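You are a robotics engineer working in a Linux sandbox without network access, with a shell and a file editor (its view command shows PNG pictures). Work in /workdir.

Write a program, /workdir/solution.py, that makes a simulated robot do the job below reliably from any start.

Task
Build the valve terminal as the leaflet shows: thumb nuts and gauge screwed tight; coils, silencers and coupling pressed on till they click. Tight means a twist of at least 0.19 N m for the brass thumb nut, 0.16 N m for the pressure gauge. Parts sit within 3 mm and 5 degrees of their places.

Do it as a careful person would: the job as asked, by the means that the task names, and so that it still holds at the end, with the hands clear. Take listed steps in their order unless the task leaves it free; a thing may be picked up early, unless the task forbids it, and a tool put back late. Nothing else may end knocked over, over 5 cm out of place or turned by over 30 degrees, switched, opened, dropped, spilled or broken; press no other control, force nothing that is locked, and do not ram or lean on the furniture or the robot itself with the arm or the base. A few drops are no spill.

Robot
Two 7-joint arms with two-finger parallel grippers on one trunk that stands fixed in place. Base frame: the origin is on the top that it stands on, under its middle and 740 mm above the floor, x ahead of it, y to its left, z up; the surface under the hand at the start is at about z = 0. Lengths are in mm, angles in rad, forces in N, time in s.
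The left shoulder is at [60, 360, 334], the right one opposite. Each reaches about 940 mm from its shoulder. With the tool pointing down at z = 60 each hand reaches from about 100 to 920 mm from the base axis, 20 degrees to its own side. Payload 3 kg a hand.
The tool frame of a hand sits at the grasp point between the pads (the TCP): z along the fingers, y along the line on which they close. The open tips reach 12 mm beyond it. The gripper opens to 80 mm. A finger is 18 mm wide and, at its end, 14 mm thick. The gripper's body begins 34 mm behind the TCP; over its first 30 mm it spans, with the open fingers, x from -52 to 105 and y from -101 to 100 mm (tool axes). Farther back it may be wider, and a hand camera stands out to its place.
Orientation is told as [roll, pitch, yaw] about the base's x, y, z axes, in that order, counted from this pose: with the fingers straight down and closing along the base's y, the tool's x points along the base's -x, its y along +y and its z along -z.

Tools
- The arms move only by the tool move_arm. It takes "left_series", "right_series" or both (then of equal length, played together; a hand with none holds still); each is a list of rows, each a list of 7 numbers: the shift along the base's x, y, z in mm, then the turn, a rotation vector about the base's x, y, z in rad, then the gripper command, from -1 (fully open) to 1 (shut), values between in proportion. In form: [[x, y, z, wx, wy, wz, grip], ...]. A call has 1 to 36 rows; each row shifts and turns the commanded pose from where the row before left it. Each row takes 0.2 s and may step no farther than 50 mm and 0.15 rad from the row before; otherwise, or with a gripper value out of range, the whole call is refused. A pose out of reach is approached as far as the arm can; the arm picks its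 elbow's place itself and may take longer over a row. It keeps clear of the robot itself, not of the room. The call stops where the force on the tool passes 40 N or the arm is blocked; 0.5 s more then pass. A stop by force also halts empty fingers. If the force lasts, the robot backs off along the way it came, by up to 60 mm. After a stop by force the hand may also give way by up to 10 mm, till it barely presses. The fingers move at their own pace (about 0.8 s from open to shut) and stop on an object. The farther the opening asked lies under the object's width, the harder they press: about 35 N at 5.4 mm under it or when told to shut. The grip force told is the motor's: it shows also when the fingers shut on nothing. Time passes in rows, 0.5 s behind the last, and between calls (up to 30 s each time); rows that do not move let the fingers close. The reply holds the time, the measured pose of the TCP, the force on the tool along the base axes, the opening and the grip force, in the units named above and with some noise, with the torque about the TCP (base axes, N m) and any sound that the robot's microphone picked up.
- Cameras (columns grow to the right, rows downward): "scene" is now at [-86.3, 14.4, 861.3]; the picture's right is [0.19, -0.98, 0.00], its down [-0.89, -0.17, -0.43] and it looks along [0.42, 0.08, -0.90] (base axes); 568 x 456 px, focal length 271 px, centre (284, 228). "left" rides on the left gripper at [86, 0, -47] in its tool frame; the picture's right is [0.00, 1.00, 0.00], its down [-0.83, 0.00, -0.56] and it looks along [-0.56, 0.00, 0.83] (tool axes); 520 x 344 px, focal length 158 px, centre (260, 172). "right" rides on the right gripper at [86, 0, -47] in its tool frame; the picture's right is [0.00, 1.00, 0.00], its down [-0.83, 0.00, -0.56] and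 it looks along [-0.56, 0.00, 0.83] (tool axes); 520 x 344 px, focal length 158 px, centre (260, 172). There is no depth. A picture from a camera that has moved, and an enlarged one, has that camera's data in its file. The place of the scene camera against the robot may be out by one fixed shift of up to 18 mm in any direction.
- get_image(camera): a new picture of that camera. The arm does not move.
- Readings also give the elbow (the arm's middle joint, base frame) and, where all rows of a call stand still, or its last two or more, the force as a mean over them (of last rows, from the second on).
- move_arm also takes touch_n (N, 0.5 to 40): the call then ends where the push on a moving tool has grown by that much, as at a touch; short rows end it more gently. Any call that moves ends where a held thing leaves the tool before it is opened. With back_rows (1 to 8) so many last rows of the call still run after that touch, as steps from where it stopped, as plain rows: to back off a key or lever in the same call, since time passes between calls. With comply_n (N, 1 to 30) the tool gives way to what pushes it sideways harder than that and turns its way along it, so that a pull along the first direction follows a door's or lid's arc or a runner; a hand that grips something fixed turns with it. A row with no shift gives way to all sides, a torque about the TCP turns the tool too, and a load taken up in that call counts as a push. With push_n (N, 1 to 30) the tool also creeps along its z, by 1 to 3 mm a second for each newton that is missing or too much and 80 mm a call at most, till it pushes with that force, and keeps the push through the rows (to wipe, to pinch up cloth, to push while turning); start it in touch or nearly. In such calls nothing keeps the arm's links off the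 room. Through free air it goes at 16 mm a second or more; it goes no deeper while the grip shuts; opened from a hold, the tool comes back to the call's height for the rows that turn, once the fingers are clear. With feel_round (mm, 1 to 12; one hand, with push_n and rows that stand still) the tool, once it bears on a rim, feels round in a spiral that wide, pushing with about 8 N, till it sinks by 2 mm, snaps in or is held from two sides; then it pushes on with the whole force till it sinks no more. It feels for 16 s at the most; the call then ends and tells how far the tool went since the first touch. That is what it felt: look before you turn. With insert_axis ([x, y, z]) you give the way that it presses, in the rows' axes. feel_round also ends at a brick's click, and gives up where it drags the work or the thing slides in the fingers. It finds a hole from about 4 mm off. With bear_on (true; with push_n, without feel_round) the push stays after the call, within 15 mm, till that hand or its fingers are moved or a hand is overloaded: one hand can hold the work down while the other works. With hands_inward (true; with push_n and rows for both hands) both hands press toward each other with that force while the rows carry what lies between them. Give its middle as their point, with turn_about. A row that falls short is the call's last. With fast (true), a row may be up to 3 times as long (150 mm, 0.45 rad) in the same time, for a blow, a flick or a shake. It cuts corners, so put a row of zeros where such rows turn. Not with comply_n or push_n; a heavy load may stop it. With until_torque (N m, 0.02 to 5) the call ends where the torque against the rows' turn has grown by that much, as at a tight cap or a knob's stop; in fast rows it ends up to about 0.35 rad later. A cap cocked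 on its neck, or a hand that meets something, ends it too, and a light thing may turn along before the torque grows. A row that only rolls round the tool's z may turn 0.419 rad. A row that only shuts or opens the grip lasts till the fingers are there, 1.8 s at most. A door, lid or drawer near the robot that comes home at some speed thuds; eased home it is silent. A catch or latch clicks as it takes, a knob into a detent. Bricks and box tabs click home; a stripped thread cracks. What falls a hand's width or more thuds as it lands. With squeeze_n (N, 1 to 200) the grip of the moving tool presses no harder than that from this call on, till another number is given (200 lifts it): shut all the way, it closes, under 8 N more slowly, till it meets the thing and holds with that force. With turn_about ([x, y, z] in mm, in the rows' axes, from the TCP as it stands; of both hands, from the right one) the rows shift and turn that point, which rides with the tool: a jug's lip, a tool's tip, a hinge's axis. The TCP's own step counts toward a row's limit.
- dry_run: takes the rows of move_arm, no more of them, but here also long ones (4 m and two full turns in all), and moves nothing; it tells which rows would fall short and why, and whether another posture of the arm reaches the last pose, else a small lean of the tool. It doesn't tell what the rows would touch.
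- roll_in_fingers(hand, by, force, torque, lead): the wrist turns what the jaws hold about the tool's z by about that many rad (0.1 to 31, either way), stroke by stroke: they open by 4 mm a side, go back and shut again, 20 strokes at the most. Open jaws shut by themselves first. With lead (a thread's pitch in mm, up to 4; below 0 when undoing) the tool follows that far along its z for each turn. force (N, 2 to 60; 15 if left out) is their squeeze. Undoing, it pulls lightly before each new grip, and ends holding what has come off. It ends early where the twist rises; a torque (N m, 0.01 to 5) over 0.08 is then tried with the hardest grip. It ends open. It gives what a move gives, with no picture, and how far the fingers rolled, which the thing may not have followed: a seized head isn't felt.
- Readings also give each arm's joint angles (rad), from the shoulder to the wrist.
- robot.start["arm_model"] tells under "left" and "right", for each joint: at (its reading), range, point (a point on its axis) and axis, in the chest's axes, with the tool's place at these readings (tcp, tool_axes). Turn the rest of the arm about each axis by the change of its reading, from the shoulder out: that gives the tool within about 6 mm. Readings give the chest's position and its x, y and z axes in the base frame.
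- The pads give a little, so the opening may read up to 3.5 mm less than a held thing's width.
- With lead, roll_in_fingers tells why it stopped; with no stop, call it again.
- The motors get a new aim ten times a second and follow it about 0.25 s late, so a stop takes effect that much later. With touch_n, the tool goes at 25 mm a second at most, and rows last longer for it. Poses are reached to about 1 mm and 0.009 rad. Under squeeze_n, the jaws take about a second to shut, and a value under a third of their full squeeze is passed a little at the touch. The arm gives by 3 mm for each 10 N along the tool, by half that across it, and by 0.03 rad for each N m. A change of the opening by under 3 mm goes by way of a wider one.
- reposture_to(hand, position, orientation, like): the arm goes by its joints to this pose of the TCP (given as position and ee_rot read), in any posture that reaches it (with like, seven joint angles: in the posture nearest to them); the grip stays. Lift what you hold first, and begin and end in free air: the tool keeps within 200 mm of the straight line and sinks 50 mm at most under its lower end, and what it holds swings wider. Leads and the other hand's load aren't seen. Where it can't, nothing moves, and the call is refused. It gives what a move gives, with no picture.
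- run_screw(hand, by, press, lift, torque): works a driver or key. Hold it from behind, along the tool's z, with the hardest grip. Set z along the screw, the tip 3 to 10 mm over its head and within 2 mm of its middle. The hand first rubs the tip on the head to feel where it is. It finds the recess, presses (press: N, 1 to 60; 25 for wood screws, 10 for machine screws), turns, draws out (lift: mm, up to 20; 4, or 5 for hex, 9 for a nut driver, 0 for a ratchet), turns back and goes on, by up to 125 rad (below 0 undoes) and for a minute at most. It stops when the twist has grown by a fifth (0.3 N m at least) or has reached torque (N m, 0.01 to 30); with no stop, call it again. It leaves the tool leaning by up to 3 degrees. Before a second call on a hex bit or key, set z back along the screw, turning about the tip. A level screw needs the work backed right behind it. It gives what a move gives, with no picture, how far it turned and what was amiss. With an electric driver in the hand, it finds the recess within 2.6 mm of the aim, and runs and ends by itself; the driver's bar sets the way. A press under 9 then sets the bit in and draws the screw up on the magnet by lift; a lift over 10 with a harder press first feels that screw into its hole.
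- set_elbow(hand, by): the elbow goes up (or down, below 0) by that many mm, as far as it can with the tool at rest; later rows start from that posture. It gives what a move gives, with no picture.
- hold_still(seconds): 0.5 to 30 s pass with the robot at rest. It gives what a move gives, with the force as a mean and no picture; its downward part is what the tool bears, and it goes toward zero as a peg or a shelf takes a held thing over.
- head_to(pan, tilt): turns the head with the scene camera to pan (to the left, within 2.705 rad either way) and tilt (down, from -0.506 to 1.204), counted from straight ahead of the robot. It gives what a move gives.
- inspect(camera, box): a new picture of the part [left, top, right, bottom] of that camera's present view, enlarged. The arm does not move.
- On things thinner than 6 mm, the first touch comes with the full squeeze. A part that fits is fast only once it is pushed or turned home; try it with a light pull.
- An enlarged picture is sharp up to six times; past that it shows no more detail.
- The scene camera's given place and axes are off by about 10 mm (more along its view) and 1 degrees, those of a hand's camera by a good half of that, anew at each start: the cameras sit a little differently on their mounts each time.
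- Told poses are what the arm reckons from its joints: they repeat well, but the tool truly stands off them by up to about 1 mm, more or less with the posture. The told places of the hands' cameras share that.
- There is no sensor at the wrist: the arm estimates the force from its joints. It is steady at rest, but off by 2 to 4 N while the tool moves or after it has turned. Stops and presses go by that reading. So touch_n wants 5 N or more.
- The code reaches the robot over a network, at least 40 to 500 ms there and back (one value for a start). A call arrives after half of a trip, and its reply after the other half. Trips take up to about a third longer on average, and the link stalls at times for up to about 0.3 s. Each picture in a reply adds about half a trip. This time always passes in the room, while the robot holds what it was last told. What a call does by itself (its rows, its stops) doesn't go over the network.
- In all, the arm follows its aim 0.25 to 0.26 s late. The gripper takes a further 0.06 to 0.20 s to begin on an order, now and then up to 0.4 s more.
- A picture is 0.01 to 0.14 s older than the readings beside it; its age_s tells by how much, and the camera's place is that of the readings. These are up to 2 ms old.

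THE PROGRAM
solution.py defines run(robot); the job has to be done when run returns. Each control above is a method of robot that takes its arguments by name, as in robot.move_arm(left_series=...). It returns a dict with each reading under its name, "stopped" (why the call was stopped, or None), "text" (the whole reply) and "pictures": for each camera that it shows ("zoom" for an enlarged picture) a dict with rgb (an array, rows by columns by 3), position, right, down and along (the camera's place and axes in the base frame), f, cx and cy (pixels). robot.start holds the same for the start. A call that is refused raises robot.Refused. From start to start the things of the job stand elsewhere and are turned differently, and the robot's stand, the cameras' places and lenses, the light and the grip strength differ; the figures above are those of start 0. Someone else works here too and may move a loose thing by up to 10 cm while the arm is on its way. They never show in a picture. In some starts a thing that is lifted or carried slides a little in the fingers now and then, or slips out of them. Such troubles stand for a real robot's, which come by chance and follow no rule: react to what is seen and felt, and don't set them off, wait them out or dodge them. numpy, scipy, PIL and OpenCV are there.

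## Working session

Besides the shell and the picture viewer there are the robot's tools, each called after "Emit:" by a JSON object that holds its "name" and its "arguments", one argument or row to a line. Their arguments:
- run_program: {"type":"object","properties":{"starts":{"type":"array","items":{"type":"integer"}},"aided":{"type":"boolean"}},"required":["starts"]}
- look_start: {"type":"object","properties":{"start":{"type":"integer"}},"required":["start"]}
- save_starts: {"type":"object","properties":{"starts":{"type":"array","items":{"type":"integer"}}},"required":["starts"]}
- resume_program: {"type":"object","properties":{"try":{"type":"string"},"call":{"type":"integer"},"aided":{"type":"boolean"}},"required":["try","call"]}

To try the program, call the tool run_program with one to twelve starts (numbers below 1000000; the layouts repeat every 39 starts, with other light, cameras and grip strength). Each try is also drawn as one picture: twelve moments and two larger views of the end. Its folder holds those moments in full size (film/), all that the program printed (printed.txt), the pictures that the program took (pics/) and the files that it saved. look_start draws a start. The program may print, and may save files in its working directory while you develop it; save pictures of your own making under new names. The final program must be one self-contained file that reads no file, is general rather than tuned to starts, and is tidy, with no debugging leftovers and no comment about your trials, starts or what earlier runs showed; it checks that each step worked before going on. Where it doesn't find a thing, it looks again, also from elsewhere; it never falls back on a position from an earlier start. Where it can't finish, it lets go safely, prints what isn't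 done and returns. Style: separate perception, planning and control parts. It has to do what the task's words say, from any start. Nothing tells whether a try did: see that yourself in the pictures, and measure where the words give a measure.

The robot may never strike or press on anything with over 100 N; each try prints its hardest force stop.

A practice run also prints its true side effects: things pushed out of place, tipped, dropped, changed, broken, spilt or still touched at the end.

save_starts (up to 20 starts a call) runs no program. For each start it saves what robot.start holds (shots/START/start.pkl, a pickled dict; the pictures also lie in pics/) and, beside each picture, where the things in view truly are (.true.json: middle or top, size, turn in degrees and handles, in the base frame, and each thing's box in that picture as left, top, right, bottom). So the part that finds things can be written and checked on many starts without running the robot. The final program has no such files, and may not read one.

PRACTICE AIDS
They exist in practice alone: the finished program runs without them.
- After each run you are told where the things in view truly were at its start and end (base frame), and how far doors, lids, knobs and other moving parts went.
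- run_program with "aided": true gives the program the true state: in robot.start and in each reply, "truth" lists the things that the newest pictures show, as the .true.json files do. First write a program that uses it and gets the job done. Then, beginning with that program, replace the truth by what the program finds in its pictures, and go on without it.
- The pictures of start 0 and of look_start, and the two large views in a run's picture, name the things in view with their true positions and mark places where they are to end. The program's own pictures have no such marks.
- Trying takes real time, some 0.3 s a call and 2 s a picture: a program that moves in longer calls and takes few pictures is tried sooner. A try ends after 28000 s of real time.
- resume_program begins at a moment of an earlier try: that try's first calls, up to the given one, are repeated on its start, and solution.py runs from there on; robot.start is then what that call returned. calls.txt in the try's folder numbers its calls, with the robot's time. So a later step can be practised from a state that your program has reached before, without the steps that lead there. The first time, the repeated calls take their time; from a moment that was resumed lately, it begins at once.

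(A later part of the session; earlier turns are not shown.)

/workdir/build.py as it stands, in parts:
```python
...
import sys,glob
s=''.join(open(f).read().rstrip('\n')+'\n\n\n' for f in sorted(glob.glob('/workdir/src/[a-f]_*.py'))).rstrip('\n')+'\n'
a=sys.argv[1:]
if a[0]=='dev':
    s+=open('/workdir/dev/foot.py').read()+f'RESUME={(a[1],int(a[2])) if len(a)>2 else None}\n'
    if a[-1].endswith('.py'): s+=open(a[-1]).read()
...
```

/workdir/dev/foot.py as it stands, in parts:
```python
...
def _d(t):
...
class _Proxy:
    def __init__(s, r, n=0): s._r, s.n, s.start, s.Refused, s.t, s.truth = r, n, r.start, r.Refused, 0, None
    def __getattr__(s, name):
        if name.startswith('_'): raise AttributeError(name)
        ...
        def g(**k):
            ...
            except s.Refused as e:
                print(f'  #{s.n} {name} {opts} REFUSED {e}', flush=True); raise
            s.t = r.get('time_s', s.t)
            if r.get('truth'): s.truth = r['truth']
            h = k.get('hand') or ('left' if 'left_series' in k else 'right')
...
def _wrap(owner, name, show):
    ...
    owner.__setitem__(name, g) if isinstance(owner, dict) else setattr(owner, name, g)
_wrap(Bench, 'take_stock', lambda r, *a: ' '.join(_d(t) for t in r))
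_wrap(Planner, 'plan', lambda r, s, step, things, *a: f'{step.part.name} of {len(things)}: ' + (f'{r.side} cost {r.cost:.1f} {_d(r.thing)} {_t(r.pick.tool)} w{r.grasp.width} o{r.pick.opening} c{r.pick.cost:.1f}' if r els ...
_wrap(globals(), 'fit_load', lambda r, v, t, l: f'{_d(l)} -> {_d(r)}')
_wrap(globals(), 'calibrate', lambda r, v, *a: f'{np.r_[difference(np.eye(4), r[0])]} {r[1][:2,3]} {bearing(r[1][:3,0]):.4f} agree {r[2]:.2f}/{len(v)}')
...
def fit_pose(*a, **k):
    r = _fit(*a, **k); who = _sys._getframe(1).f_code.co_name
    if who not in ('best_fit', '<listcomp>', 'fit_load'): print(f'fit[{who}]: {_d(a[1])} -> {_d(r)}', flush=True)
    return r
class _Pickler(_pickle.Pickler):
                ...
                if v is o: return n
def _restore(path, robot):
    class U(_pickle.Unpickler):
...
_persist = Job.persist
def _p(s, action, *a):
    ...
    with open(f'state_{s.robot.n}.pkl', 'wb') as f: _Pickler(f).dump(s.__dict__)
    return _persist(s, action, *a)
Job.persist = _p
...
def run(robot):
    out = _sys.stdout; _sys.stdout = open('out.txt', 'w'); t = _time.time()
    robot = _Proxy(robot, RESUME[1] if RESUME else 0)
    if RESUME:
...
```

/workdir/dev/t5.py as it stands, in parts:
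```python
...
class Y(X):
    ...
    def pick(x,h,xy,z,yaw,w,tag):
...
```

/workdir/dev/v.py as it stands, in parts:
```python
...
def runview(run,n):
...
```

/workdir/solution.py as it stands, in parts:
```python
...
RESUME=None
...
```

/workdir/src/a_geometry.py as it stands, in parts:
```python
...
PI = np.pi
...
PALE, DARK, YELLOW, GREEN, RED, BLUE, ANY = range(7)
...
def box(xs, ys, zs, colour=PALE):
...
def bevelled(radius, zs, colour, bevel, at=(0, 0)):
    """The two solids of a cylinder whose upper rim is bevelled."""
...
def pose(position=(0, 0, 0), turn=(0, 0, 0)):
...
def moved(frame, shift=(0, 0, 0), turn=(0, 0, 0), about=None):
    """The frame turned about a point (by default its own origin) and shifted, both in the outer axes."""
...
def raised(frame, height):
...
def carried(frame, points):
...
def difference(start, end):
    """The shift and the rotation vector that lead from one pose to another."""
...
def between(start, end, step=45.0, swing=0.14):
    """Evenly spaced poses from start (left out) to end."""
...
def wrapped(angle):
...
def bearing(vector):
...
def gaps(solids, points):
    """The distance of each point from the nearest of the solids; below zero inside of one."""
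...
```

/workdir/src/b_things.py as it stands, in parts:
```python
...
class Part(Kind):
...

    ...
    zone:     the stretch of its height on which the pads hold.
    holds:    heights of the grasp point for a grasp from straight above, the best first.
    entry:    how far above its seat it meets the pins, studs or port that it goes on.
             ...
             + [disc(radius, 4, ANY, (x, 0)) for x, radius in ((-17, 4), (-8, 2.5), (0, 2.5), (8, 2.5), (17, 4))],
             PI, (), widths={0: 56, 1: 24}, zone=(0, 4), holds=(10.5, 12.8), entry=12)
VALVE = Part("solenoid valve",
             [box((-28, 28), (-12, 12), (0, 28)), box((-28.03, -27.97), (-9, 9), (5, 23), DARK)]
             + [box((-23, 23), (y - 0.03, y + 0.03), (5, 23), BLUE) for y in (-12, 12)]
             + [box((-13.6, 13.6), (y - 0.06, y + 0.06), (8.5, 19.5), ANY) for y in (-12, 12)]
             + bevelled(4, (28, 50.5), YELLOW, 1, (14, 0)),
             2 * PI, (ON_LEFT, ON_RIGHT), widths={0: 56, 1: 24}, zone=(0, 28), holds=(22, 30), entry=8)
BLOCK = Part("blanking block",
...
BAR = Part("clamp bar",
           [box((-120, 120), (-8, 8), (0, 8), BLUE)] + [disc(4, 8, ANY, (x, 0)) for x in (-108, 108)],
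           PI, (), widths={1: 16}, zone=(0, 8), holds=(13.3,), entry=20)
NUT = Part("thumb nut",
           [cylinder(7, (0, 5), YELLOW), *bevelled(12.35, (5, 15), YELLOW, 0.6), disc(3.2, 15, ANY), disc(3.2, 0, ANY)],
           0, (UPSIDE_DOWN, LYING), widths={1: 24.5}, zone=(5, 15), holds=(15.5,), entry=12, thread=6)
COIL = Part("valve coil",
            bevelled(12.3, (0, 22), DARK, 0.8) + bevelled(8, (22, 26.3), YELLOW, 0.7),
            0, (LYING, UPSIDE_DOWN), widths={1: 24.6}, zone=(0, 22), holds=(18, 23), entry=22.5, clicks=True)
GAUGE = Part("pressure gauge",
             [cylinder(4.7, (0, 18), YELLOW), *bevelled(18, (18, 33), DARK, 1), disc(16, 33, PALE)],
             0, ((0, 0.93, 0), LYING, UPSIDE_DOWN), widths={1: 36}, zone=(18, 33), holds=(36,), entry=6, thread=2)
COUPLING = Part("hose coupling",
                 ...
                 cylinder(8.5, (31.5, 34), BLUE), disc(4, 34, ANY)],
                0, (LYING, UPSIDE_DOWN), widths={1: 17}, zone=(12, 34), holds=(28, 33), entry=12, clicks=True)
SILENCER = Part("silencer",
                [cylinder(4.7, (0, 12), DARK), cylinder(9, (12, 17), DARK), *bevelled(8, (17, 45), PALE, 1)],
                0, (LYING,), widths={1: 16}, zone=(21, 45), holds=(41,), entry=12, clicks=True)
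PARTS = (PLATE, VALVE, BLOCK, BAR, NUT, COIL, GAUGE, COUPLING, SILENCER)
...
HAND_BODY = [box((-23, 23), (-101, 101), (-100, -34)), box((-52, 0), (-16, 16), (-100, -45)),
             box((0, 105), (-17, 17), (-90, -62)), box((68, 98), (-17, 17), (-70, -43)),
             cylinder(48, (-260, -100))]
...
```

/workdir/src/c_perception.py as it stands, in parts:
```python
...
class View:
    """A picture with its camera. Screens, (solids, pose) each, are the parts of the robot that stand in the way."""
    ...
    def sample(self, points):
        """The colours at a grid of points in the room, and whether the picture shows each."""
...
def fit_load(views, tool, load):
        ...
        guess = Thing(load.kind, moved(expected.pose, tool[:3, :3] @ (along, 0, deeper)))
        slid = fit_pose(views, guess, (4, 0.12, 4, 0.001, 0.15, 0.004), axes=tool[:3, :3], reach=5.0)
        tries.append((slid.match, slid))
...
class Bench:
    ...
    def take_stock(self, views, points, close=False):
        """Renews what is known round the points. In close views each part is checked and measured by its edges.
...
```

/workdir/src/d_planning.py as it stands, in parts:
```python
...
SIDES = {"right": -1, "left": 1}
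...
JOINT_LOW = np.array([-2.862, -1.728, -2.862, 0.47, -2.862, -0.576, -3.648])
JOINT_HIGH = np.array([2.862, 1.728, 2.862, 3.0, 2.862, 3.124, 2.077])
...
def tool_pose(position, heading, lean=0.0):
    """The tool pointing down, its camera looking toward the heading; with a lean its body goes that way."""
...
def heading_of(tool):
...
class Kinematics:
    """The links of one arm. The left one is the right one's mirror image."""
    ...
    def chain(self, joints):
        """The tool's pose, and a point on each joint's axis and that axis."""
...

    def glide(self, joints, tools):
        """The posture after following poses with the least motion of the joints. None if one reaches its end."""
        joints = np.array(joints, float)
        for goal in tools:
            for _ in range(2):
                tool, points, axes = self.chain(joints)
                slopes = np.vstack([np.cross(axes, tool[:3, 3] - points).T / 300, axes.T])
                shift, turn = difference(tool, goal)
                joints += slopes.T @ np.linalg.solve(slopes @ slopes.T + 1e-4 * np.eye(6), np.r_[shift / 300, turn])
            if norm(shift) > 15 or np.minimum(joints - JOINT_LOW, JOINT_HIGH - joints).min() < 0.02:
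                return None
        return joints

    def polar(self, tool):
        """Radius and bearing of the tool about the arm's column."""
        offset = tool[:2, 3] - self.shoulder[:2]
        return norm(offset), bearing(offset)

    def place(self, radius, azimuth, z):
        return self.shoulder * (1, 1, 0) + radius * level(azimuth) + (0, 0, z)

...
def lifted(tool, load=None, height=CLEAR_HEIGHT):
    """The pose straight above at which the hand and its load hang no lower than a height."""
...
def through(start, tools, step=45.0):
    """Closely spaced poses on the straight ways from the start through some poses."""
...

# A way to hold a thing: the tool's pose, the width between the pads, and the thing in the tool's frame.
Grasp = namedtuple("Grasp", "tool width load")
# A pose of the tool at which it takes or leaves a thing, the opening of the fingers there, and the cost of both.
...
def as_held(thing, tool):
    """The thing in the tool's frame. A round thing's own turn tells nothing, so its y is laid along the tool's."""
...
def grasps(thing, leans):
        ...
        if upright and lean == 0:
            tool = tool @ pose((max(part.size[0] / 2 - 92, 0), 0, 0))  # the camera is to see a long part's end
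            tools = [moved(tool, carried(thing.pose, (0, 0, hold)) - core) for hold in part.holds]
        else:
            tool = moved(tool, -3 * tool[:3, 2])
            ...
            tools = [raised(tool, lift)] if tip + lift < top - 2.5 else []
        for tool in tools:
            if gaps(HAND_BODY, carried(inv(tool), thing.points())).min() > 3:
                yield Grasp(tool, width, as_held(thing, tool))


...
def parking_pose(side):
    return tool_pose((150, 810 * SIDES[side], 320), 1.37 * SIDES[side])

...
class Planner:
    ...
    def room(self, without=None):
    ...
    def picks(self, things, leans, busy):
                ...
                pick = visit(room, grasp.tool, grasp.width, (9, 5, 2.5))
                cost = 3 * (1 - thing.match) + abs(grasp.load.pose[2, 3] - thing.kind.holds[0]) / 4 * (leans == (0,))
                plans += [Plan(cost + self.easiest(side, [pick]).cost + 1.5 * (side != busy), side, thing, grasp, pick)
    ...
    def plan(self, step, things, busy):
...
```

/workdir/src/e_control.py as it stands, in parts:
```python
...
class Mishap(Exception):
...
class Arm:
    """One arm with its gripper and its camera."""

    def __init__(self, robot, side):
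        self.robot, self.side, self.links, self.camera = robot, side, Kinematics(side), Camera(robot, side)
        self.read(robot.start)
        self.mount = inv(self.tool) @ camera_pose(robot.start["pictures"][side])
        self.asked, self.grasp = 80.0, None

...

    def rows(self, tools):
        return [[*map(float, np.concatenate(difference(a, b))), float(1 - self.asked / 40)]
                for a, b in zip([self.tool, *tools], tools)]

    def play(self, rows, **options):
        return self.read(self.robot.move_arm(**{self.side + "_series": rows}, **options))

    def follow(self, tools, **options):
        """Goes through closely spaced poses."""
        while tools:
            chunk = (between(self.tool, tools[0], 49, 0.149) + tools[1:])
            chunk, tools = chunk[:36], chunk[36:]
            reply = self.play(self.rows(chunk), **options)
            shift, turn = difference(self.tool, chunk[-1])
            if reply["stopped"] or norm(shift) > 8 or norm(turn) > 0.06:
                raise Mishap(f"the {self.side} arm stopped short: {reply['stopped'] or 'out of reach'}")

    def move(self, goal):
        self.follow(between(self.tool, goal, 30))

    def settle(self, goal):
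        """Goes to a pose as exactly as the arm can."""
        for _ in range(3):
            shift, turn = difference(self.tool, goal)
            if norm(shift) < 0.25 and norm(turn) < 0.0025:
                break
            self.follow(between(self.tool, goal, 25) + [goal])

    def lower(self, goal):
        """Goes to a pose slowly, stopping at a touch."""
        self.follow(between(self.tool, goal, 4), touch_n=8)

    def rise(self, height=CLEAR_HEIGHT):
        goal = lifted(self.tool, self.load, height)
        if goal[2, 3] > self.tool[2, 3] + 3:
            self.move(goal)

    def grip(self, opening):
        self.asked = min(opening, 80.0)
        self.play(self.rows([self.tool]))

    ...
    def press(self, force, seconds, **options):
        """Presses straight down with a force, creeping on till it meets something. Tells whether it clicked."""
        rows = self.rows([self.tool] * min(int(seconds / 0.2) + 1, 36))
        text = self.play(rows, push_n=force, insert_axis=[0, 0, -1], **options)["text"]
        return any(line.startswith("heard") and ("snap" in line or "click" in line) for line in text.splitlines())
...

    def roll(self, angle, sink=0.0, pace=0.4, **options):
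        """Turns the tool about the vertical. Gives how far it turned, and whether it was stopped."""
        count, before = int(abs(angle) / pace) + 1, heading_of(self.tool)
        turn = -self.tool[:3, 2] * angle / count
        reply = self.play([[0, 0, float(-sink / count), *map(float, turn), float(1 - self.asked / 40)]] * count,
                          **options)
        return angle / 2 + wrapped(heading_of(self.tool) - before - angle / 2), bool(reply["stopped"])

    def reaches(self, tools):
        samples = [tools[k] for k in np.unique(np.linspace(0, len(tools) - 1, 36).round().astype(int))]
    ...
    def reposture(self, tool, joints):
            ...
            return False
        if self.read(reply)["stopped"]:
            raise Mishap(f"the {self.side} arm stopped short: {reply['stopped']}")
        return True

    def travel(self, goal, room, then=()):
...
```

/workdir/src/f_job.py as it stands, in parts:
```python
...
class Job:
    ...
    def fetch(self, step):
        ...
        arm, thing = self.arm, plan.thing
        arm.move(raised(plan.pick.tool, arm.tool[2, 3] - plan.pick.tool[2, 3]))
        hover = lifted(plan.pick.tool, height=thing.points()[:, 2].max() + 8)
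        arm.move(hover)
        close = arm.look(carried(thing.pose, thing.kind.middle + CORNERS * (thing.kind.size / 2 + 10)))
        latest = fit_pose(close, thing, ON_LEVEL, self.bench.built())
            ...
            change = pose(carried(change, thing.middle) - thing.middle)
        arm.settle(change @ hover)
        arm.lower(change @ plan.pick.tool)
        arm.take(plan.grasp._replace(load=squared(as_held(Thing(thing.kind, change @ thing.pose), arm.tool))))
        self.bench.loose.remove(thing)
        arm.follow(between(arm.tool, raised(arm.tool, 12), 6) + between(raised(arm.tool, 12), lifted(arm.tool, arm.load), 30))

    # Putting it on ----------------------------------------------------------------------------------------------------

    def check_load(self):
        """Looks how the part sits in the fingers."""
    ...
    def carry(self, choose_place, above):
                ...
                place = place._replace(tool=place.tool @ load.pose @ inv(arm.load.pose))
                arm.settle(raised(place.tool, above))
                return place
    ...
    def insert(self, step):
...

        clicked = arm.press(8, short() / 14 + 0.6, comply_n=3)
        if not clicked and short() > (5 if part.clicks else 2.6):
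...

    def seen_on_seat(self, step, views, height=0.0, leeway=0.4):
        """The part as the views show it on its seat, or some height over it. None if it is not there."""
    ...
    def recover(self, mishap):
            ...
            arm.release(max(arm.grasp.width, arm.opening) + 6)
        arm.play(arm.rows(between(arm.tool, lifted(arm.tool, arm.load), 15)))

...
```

View /workdir/dev/m.png

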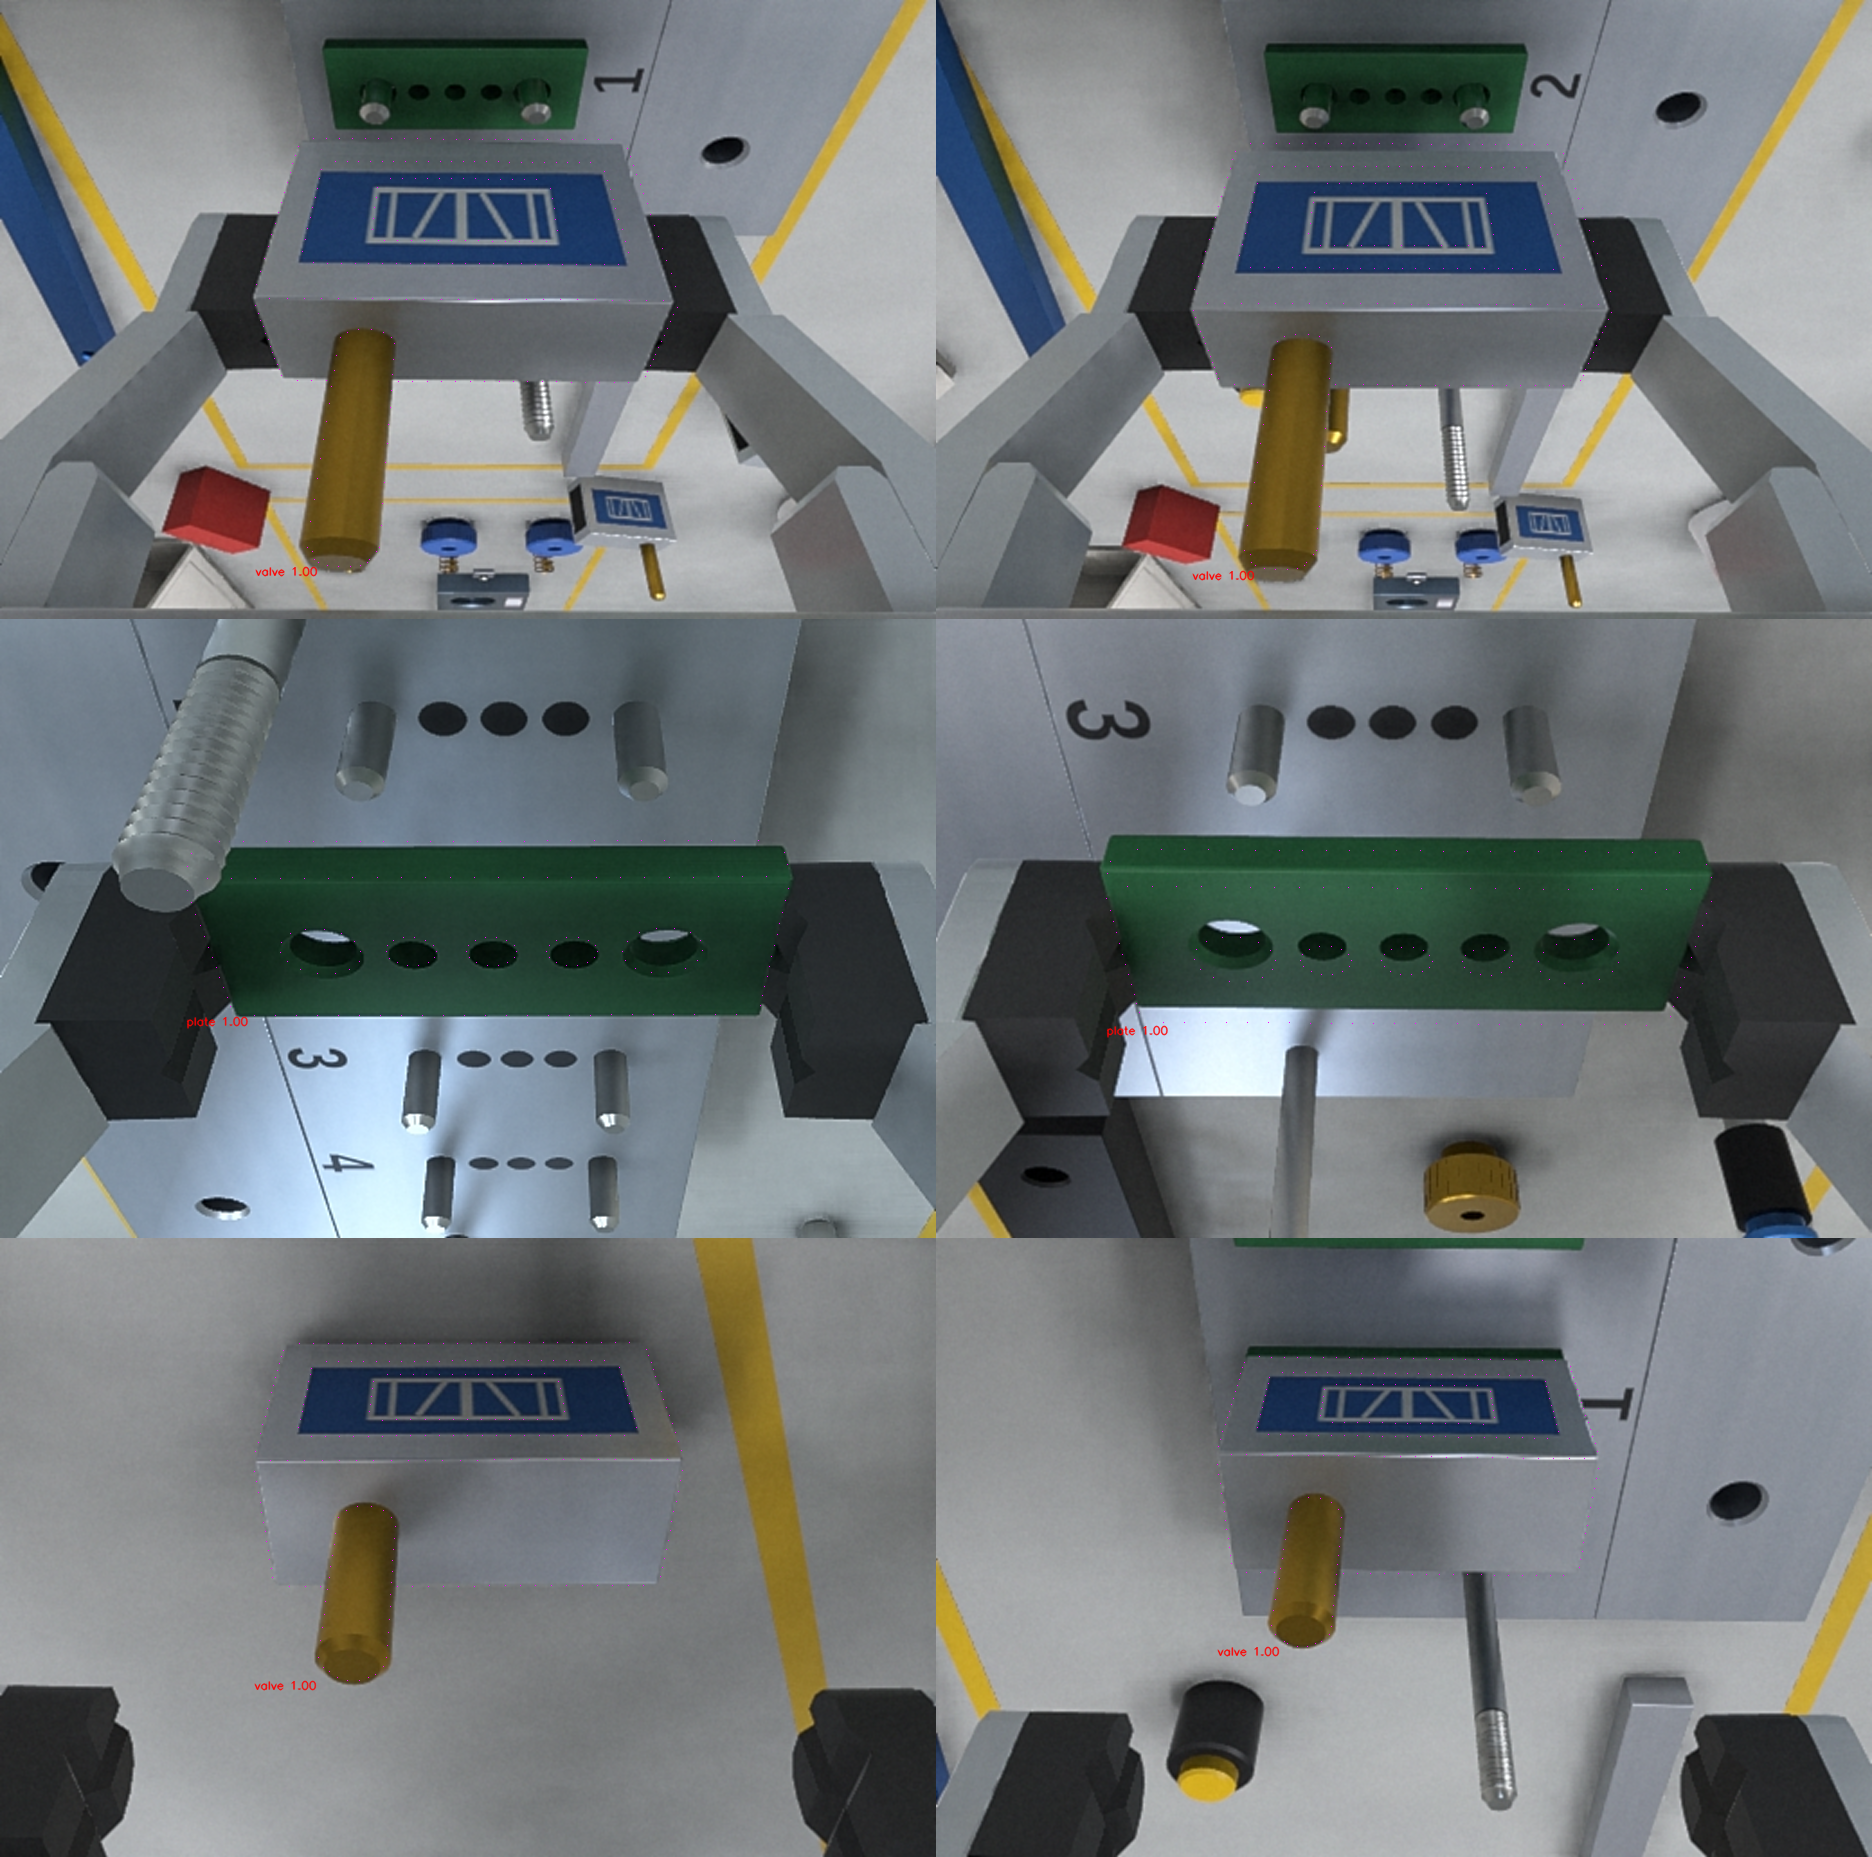

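```bash
cd /workdir/dev; cat > p7.py <<'E'
from v import *
def prof(v,F,P0,d,n):
    s=np.arange(n*20)/20; c,_=v.sample(carried(F,np.array(P0)+s[:,None]*d)[None]); c=c[0]
    g=norm(c[4:]-c[:-4],axis=1); pk=[i for i in range(3,len(g)-3) if g[i]==g[max(0,i-6):i+7].max() and g[i]>.035]
    return [(round(float(np.dot(P0,d)+s[i+2]),2)) for i in pk]
for n,l in((171,(0.0,0,22.5)),(196,(-.1,0,22)),(186,None)):
    v,p,T=runview('012_start3',n)
    F=T@pose(l,(0,0,-PI/2))@pose(turn=(PI,0,0)) if l else pose((189.3,202.2,0),(0,0,np.radians(160.7)))
    y=12*np.sign(carried(inv(F),v.pose[:3,3])[1])
    print(n,'z@19',prof(v,F,(-19,y,-3),np.array([0,0,1]),34),'z@9',prof(v,F,(-9.3,y,3),np.array([0,0,1]),22))
    print('  x',prof(v,F,(-31,y,14),np.array([1,0,0]),62)); print('  stem',prof(v,F,(5,0,40),np.array([1,0,0]),18),prof(v,F,(14,y/3,45),np.array([0,0,1]),12),prof(v,F,(14,-y*2.8/12,45),np.array([0,0,1]),12),'top',prof(v,F,(-10,-15,28),np.array([0,1,0]),30))
E
python p7.py
```

```text
171 z@19 [-2.5, 1.0, 7.45, 23.25, 27.8, 28.25] z@9 [7.1, 10.25, 10.95, 19.1, 20.0, 23.0]
  x [-27.05, -22.45, -22.4, -13.4, -12.55, -10.65, -9.65, -4.65, -3.6, -0.3, 1.35, 4.4, 5.5, 10.4, 11.35, 13.1, 14.2, 23.2, 27.9]
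  stem [10.0, 18.85] [49.5, 50.9, 52.25, 53.05, 54.1, 54.85, 55.5] [48.1, 49.65, 51.0, 52.35, 53.0, 53.9, 54.55] top [-12.25, -11.5, 11.0, 11.7, 13.3]
196 z@19 [1.45, 7.95, 23.7, 28.9] z@9 [8.1, 11.15, 11.8, 19.9, 20.7, 23.75]
  x [-26.65, -26.6, -22.15, -13.15, -12.35, -10.45, -9.6, -4.1, -3.05, -0.25, -0.2, 1.4, 4.1, 5.0, 10.45, 11.35, 13.25, 14.3, 23.15, 27.85]
  stem [7.85, 9.65, 10.1, 18.75] [50.2, 51.55, 52.75, 54.65, 55.35] [48.8, 50.3, 51.5, 53.7, 54.35] top [-11.25, -10.1, 13.3]
186 z@19 [0.55, 6.8, 22.65, 27.65, 28.35] z@9 [6.95, 9.75, 10.65, 18.8, 19.65, 22.65]
  x [-27.75, -23.1, -14.05, -13.05, -11.25, -10.25, -5.35, -4.35, -0.7, 0.85, 4.15, 5.2, 10.1, 11.1, 12.9, 13.95, 22.95]
  stem [9.35, 11.15, 11.75, 18.45] [49.25, 51.5, 56.0] [51.15] top [-12.35, 11.55]
```

```bash
cd /workdir/src && cat > ../dev/ed.py <<'E'
def sub(f,a,b,n=1):
    f='/workdir/'+f if '/' in f else '/workdir/src/'+f
    s=open(f).read(); assert s.count(a)>=1,(f,a); open(f,'w').write(s.replace(a,b) if n==0 else s.replace(a,b,n))
def cut(f,a,b,new):
    "replace from a up to (not including) b"
    f='/workdir/'+f if '/' in f else '/workdir/src/'+f
    s=open(f).read(); i=s.index(a); j=s.index(b,i+1) if b else len(s); open(f,'w').write(s[:i]+new+s[j:])
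A,B,C,D,E,F='a_geometry.py','b_things.py','c_perception.py','d_planning.py','e_control.py','f_job.py'
E
cd ../dev && python - <<'EE'
from ed import *
sub(B,'(y - 0.03, y + 0.03), (5, 23), BLUE)','(y - 0.03, y + 0.03), (6.7, 22.5), BLUE)')
sub(B,'box((-13.6, 13.6), (y - 0.06, y + 0.06), (8.5, 19.5), ANY)','box((-14, 14), (y - 0.06, y + 0.06), (9.6, 19.5), ANY)')
sub(B,'bevelled(4, (28, 50.5), YELLOW, 1, (14, 0))','bevelled(4.3, (28, 51), YELLOW, 1.3, (14, 0))')
sub(B,'entry=22.5','entry=23')
cut(E,'    def rows(self, tools):','    def rise(','''    def rows(self, tools):
        return [[*map(float, np.concatenate(difference(a, b))), float(1 - self.asked / 40)]
                for a, b in zip([self.aim, *tools], tools)]

    def play(self, tools, **options):
        """One call of move_arm. Its rows count from the commanded pose, which lies within a notch of the tool."""
        reply = self.read(self.robot.move_arm(**{self.side + "_series": self.rows(tools)}, **options))
        slack = np.clip(np.concatenate(difference(self.tool, tools[-1])), -self.NOTCH, self.NOTCH)
        self.aim = self.tool if reply["stopped"] else moved(self.tool, slack[:3], slack[3:])
        return reply

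    def follow(self, tools, **options):
        """Goes through closely spaced poses."""
        while tools:
            tools = between(self.aim, tools[0], 49, 0.149) + tools[1:]
            chunk, tools = tools[:36], tools[36:]
            reply = self.play(chunk, **options)
            shift, turn = difference(self.tool, chunk[-1])
            if reply["stopped"] or norm(shift) > 8 or norm(turn) > 0.06:
                raise Mishap(f"the {self.side} arm stopped short: {reply['stopped'] or 'out of reach'}")

    def move(self, goal):
        self.follow(between(self.aim, goal, 30))

    def settle(self, goal, point=(0, 0, 0), **options):
        """Goes to a pose, then notch by notch till a point in the tool's frame is as near to its place as can be."""
        self.follow(between(self.aim, goal, 4 if options else 25), **options)
        for _ in range(3):
            notches = np.r_[carried(goal, point) - carried(self.tool, point), difference(self.tool, goal)[1]] / self.NOTCH
            steps = np.where(np.abs(notches) > 0.64, np.round(notches) + 0.15 * np.sign(notches), 0) * self.NOTCH
            if not steps.any():
                break
            self.follow([moved(self.tool, steps[:3], steps[3:])], **options)

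    def lower(self, goal):
        """Goes to a pose slowly, stopping at a touch."""
        self.settle(goal, touch_n=8)

''')
sub(E,'''    """One arm with its gripper and its camera."""
''','''    """One arm with its gripper and its camera."""

    NOTCH = np.array([1, 1, 1, 0.0087, 0.0087, 0.0087])  # the finest shifts and turns that the arm makes
''')
sub(E,'self.asked, self.grasp = 80.0, None','self.aim, self.asked, self.grasp = self.tool, 80.0, None')
sub(E,'self.play(self.rows([self.tool]))','self.play([self.aim])')
sub(E,'''        rows = self.rows([self.tool] * min(int(seconds / 0.2) + 1, 36))
        text = self.play(rows, push_n''','''        text = self.play([self.aim] * min(int(seconds / 0.2) + 1, 36), push_n''')
sub(E,'goal = lifted(self.tool, self.load, height)','goal = lifted(self.aim, self.load, height)')
cut(E,'    def roll(self','    def reaches','''    def roll(self, angle, sink=0.0, pace=0.4, **options):
        """Turns the downward tool about its axis. Gives how far it turned, and whether it was stopped."""
        count, before = int(abs(angle) / pace) + 1, heading_of(self.tool)
        reply = self.play([self.aim @ pose((0, 0, sink * k / count), (0, 0, -angle * k / count))
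                           for k in range(1, count + 1)], **options)
        return angle / 2 + wrapped(heading_of(self.tool) - before - angle / 2), bool(reply["stopped"])

''')
sub(E,'''        if self.read(reply)["stopped"]:
''','''        self.read(reply)
        self.aim = self.tool
        if reply["stopped"]:
''')
sub(F,'arm.play(arm.rows(between(arm.tool, lifted(arm.tool, arm.load), 15)))','arm.play(between(arm.aim, lifted(arm.aim, arm.load), 15))')
cut(F,'        arm.move(raised(plan.pick.tool, arm.tool','        close = arm.look','''        hover = lifted(plan.pick.tool, height=thing.points()[:, 2].max() + 8)
        arm.follow(through(arm.aim, [raised(hover, arm.aim[2, 3] - hover[2, 3]), hover], 30))
''')
sub(F,'        arm.settle(change @ hover)\n','        arm.move(change @ hover)\n')
cut(F,'        arm.follow(between(arm.tool, raised(arm.tool, 12)','\n\n    # Putting','''        arm.follow(through(arm.aim, [raised(arm.aim, 4), raised(arm.aim, 15), lifted(arm.aim, arm.load)], 30))''')
sub(F,'arm.settle(raised(place.tool, above))','arm.settle(raised(place.tool, above), arm.load.pose[:3, 3])')
cut(F,'        clicked = arm.press(8, short()','    def seen_on_seat','''        engaged = (part.entry - part.thread) / 2
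        clicked = arm.press(8, short() / 12 + 0.8, comply_n=3)
        if not clicked and short() > engaged:
            clicked = arm.press(10, 1, feel_round=3)
        for force in (16, 24, 30) if part.clicks else ():
            if not clicked and short() < engaged:
                clicked = arm.press(force, 1.5, comply_n=3)
        if not clicked and (part.clicks or short() > engaged):
            raise Mishap(f"the {part.name} stays {short():.1f} mm short of its seat")

''')
sub(D,'return tool_pose((150, 810 * SIDES[side], 320), 1.37 * SIDES[side])','''"""Out at the side and back, where the arm is least in the way of the other arm and of the scene camera."""
    azimuth = 2.3 * SIDES[side]
    return tool_pose(Kinematics(side).place(460, azimuth, 320), azimuth)''')
cut(D,'    def glide(','    def polar(','''    def glide(self, joints, tools):
        """The posture after following poses with the least motion of the joints. None if the arm falls short."""
        joints, low, high = np.array(joints, float), JOINT_LOW + 0.02, JOINT_HIGH - 0.02
        for goal in tools:
            for _ in range(6):
                tool, points, axes = self.chain(joints)
                shift, turn = difference(tool, goal)
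                miss = np.r_[shift / 300, turn]
                if norm(miss) < 0.005:
                    break
                slopes, free = np.vstack([np.cross(axes, tool[:3, 3] - points).T / 300, axes.T]), np.ones(7, bool)
                for _ in range(2):
                    step = (slopes * free).T @ np.linalg.solve(slopes * free @ slopes.T + 1e-3 * np.eye(6), miss)
                    free &= ((joints > low) | (step > 0)) & ((joints < high) | (step < 0))
                joints = np.clip(joints + step / max(1, np.abs(step).max() / 0.15), low, high)
            else:
                return None
        return joints

''')
sub(D,'''            tool = tool @ pose((max(part.size[0] / 2 - 92, 0), 0, 0))  # the camera is to see a long part's end
            tools = [moved(tool, carried(thing.pose, (0, 0, hold)) - core) for hold in part.holds]
''','''            tools = [moved(tool, carried(thing.pose, (0, 0, hold)) - core) @ pose((along, 0, 0))
                     for along, hold in part.holds]
''')
sub(D,'''        for tool in tools:
            if gaps(HAND_BODY, carried(inv(tool), thing.points())).min() > 3:
                yield Grasp(tool, width, as_held(thing, tool))
''','''        for rank, tool in enumerate(tools):
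            if gaps(HAND_BODY, carried(inv(tool), thing.points())).min() > 3:
                yield Grasp(tool, width, as_held(thing, tool), 1.2 * rank)
''')
sub(D,'''# A way to hold a thing: the tool's pose, the width between the pads, and the thing in the tool's frame.
Grasp = namedtuple("Grasp", "tool width load")''','''# A way to hold a thing: the tool's pose, the width between the pads, the thing in the tool's frame, and its cost.
Grasp = namedtuple("Grasp", "tool width load cost")''')
sub(D,"cost = 3 * (1 - thing.match) + abs(grasp.load.pose[2, 3] - thing.kind.holds[0]) / 4 * (leans == (0,))","cost = 3 * (1 - thing.match) + grasp.cost")
sub(B,'holds:    heights of the grasp point for a grasp from straight above, the best first.','holds:    places of the grasp point (off its middle, over its underside) in a grasp from above, the best first.')
sub(B,'holds=(10.5, 12.8)','holds=((0, 9.5), (0, 13.2))')
sub(B,'holds=(22, 30)','holds=((0, 22), (0, 30))',0)
sub(B,'holds=(13.3,)','holds=[(x, 13.5) for x in (28, 60, -28, 95, -60, -95)]')
sub(B,'holds=(15.5,)','holds=((0, 15.5),)')
sub(B,'holds=(18, 23)','holds=((0, 18), (0, 23))')
sub(B,'holds=(36,)','holds=((0, 36),)')
sub(B,'holds=(28, 33)','holds=((0, 28), (0, 33))')
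sub(B,'holds=(41,)','holds=((0, 41),)')
sub(C,'(4, 0.12, 4, 0.001, 0.15, 0.004)','(0.5, 0.12, 0.8, 0.001, 0.012, 0.004)')
# dev footer
f='dev/foot.py'
sub(f,"REFUSED {e}', flush=True); raise","REFUSED {e}', flush=True); s.n -= 1; raise")
sub(f,"            if r.get('truth')","            if s.t > s.limit: raise SystemError('dev limit')\n            if r.get('truth')")
sub(f,"    def __getattr__(s, name):","    limit = 1e9\n    def __getattr__(s, name):")
sub(f,"    return _persist(s, action, *a)","    s.robot.limit = s.robot.t + LIMIT if s.robot.t else 1e9\n    return _persist(s, action, *a)")
sub(f,"_wrap(globals(), 'fit_load', lambda r, v, t, l: f'{_d(l)} -> {_d(r)}')","""def _true(kind, p):
    T = [t for t in (_R[0].truth or []) if 'centre' in t and kind.name.split()[-1] in t['name']]
    if not T: return ''
    t = min(T, key=lambda t: norm(np.array(t['centre']) - p))
    return f"TRUE-est {np.round(np.array(t['centre']) - p, 1)} y{t['yaw']} t{t['tilt']}"
_wrap(globals(), 'fit_load', lambda r, v, t, l: _dump('load', v, t, l) + f'{_d(l)} -> {_d(r)} ' + _true(l.kind, carried(t, r.middle)))""")
sub(f,"lambda r, *a: ' '.join(_d(t) for t in r))","lambda r, *a: _dump('stock', *a) + ' '.join(_d(t) for t in r))")
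sub(f,"print(f'fit[{who}]: {_d(a[1])} -> {_d(r)}', flush=True)","print(f'fit[{who}]: {_d(a[1])} -> {_d(r)}', _dump(who, a, k, r), _true(r.kind, r.middle), flush=True)")
sub(f,"def _restore(","""    def reducer_override(s, o):
        return (View, o._args) if isinstance(o, View) else NotImplemented
_vi = View.__init__
def _v(s, *a): _vi(s, *a); s._args = a
View.__init__ = _v
_R, LIMIT = [None], 260
def _dump(name, *a):
    if not _R[0]: return ''
    with open(f'd_{_R[0].n}_{name}.pkl', 'wb') as f: _Pickler(f).dump(a)
    return ''
def _restore(""")
sub(f,"robot = _Proxy(robot, RESUME[1] if RESUME else 0)","robot = _R[0] = _Proxy(robot, RESUME[1] if RESUME else 0); robot.t = robot.start.get('time_s', 0)")
EE
cd /workdir; cat > dev/x1.py <<'E'
def experiment(robot):
    j=Job(robot); a=j.arm
    for x in j.arms.values(): x.aim=x.tool
    bar=[t for t in j.bench.loose if t.kind is BAR][0]
    def see():
        v=a.look(around(bar.middle,130)); print(_true(BAR,np.zeros(3)))
    T=tool_pose((498,35.5,24),bearing(bar.pose[:3,0])-PI/2); a.asked=40
    a.travel(lifted(T),j.planner.room(),[T]); see(); a.move(raised(T,10)); a.lower(T); a.press(8,1.2)
    a.play(between(a.aim,moved(a.aim,(-25,0,0)),5),push_n=8); a.rise(); see()
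    T=moved(T,(-25,0,0)); a.move(raised(T,10)); a.lower(T); a.press(5,1.2)
    a.play(between(a.aim,moved(a.aim,(-25,0,0)),5),push_n=5); a.rise(); see()
    j.bench.take_stock(a.look(around(bar.middle,170)),around(bar.middle,200),True)
    j.build()
E
python build.py dev 012_start3 402 dev/x1.py
```

```text
1843 lines
```

Emit:
{"name": "resume_program", "arguments": {
  "try": "runs/012_start3",
  "call": 402,
  "aided": true
}}

```text
start 3: the program ran to its end; ended at 654 s after 70 calls; force stops 2, the hardest at 40 N; side effects: none; picture: runs/014_start3/film.png
truly, at the start (base frame, mm): seal plate middle [276.0, 94.0, 12.0], turned -94.0 degrees; solenoid valve middle [249.0, 331.0, 26.0], turned 75.0 degrees; seal plate middle [275.0, 157.0, 12.0], turned -86.0 degrees; solenoid valve middle [189.0, 201.0, 26.0], turned 71.0 degrees; seal plate middle [281.0, 216.0, 12.0], turned -80.0 degrees; blanking block middle [497.0, 328.0, 14.0], turned 34.0 degrees; seal plate middle [275.0, 265.0, 12.0], turned -93.0 degrees; solenoid valve middle [413.0, 206.0, 26.0], turned 177.0 degrees; clamp bar middle [498.0, 35.0, 4.0], turned -97.0 degrees; brass thumb nut middle [444.0, -507.0, 8.0], turned -170.0 degrees; brass thumb nut middle [378.0, -321.0, 8.0], turned -84.0 degrees; valve coil middle [485.0, -164.0, 14.0], turned -63.0 degrees; valve coil middle [180.0, -35.0, 14.0], turned -132.0 degrees; valve coil middle [408.0, 96.0, 14.0], turned -10.0 degrees; pressure gauge middle [170.0, -98.0, 17.0], turned 105.0 degrees; silencer middle [483.0, -215.0, 23.0], turned 45.0 degrees
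truly, at the end (base frame, mm): seal plate middle [355.0, -34.0, 30.0], turned -90.0 degrees; solenoid valve middle [355.0, -166.0, 58.0], turned -90.0 degrees; seal plate middle [355.0, -78.0, 30.0], turned -89.0 degrees; solenoid valve middle [355.0, -78.0, 58.0], turned -90.0 degrees; seal plate middle [355.0, -166.0, 30.0], turned -90.0 degrees; blanking block middle [355.0, -122.0, 46.0], turned -90.0 degrees; seal plate middle [355.0, -122.0, 30.0], turned 90.0 degrees; solenoid valve middle [355.0, -34.0, 58.0], turned -90.0 degrees; clamp bar middle [339.0, -100.0, 64.0], turned -90.0 degrees; brass thumb nut middle [444.0, -507.0, 8.0], turned -170.0 degrees; brass thumb nut middle [339.0, 8.0, 81.0], turned -87.0 degrees; valve coil middle [485.0, -164.0, 14.0], turned -63.0 degrees; valve coil middle [180.0, -35.0, 14.0], turned -132.0 degrees; valve coil middle [408.0, 96.0, 14.0], turned -10.0 degrees; pressure gauge middle [170.0, -98.0, 17.0], turned 105.0 degrees; silencer middle [483.0, -215.0, 23.0], turned 45.0 degrees
Traceback (most recent call last):
  File "solution.py", line 1826, in run
    try: (globals().get('experiment') or _run)(robot)
         ~~~~~~~~~~~~~~~~~~~~~~~~~~~~~~~~~~~~~^^^^^^^
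  File "solution.py", line 1843, in experiment
    j.build()
    ~~~~~~~^^
  File "solution.py", line 1727, in build
    raise LookupError("thread")
LookupError: thread
```

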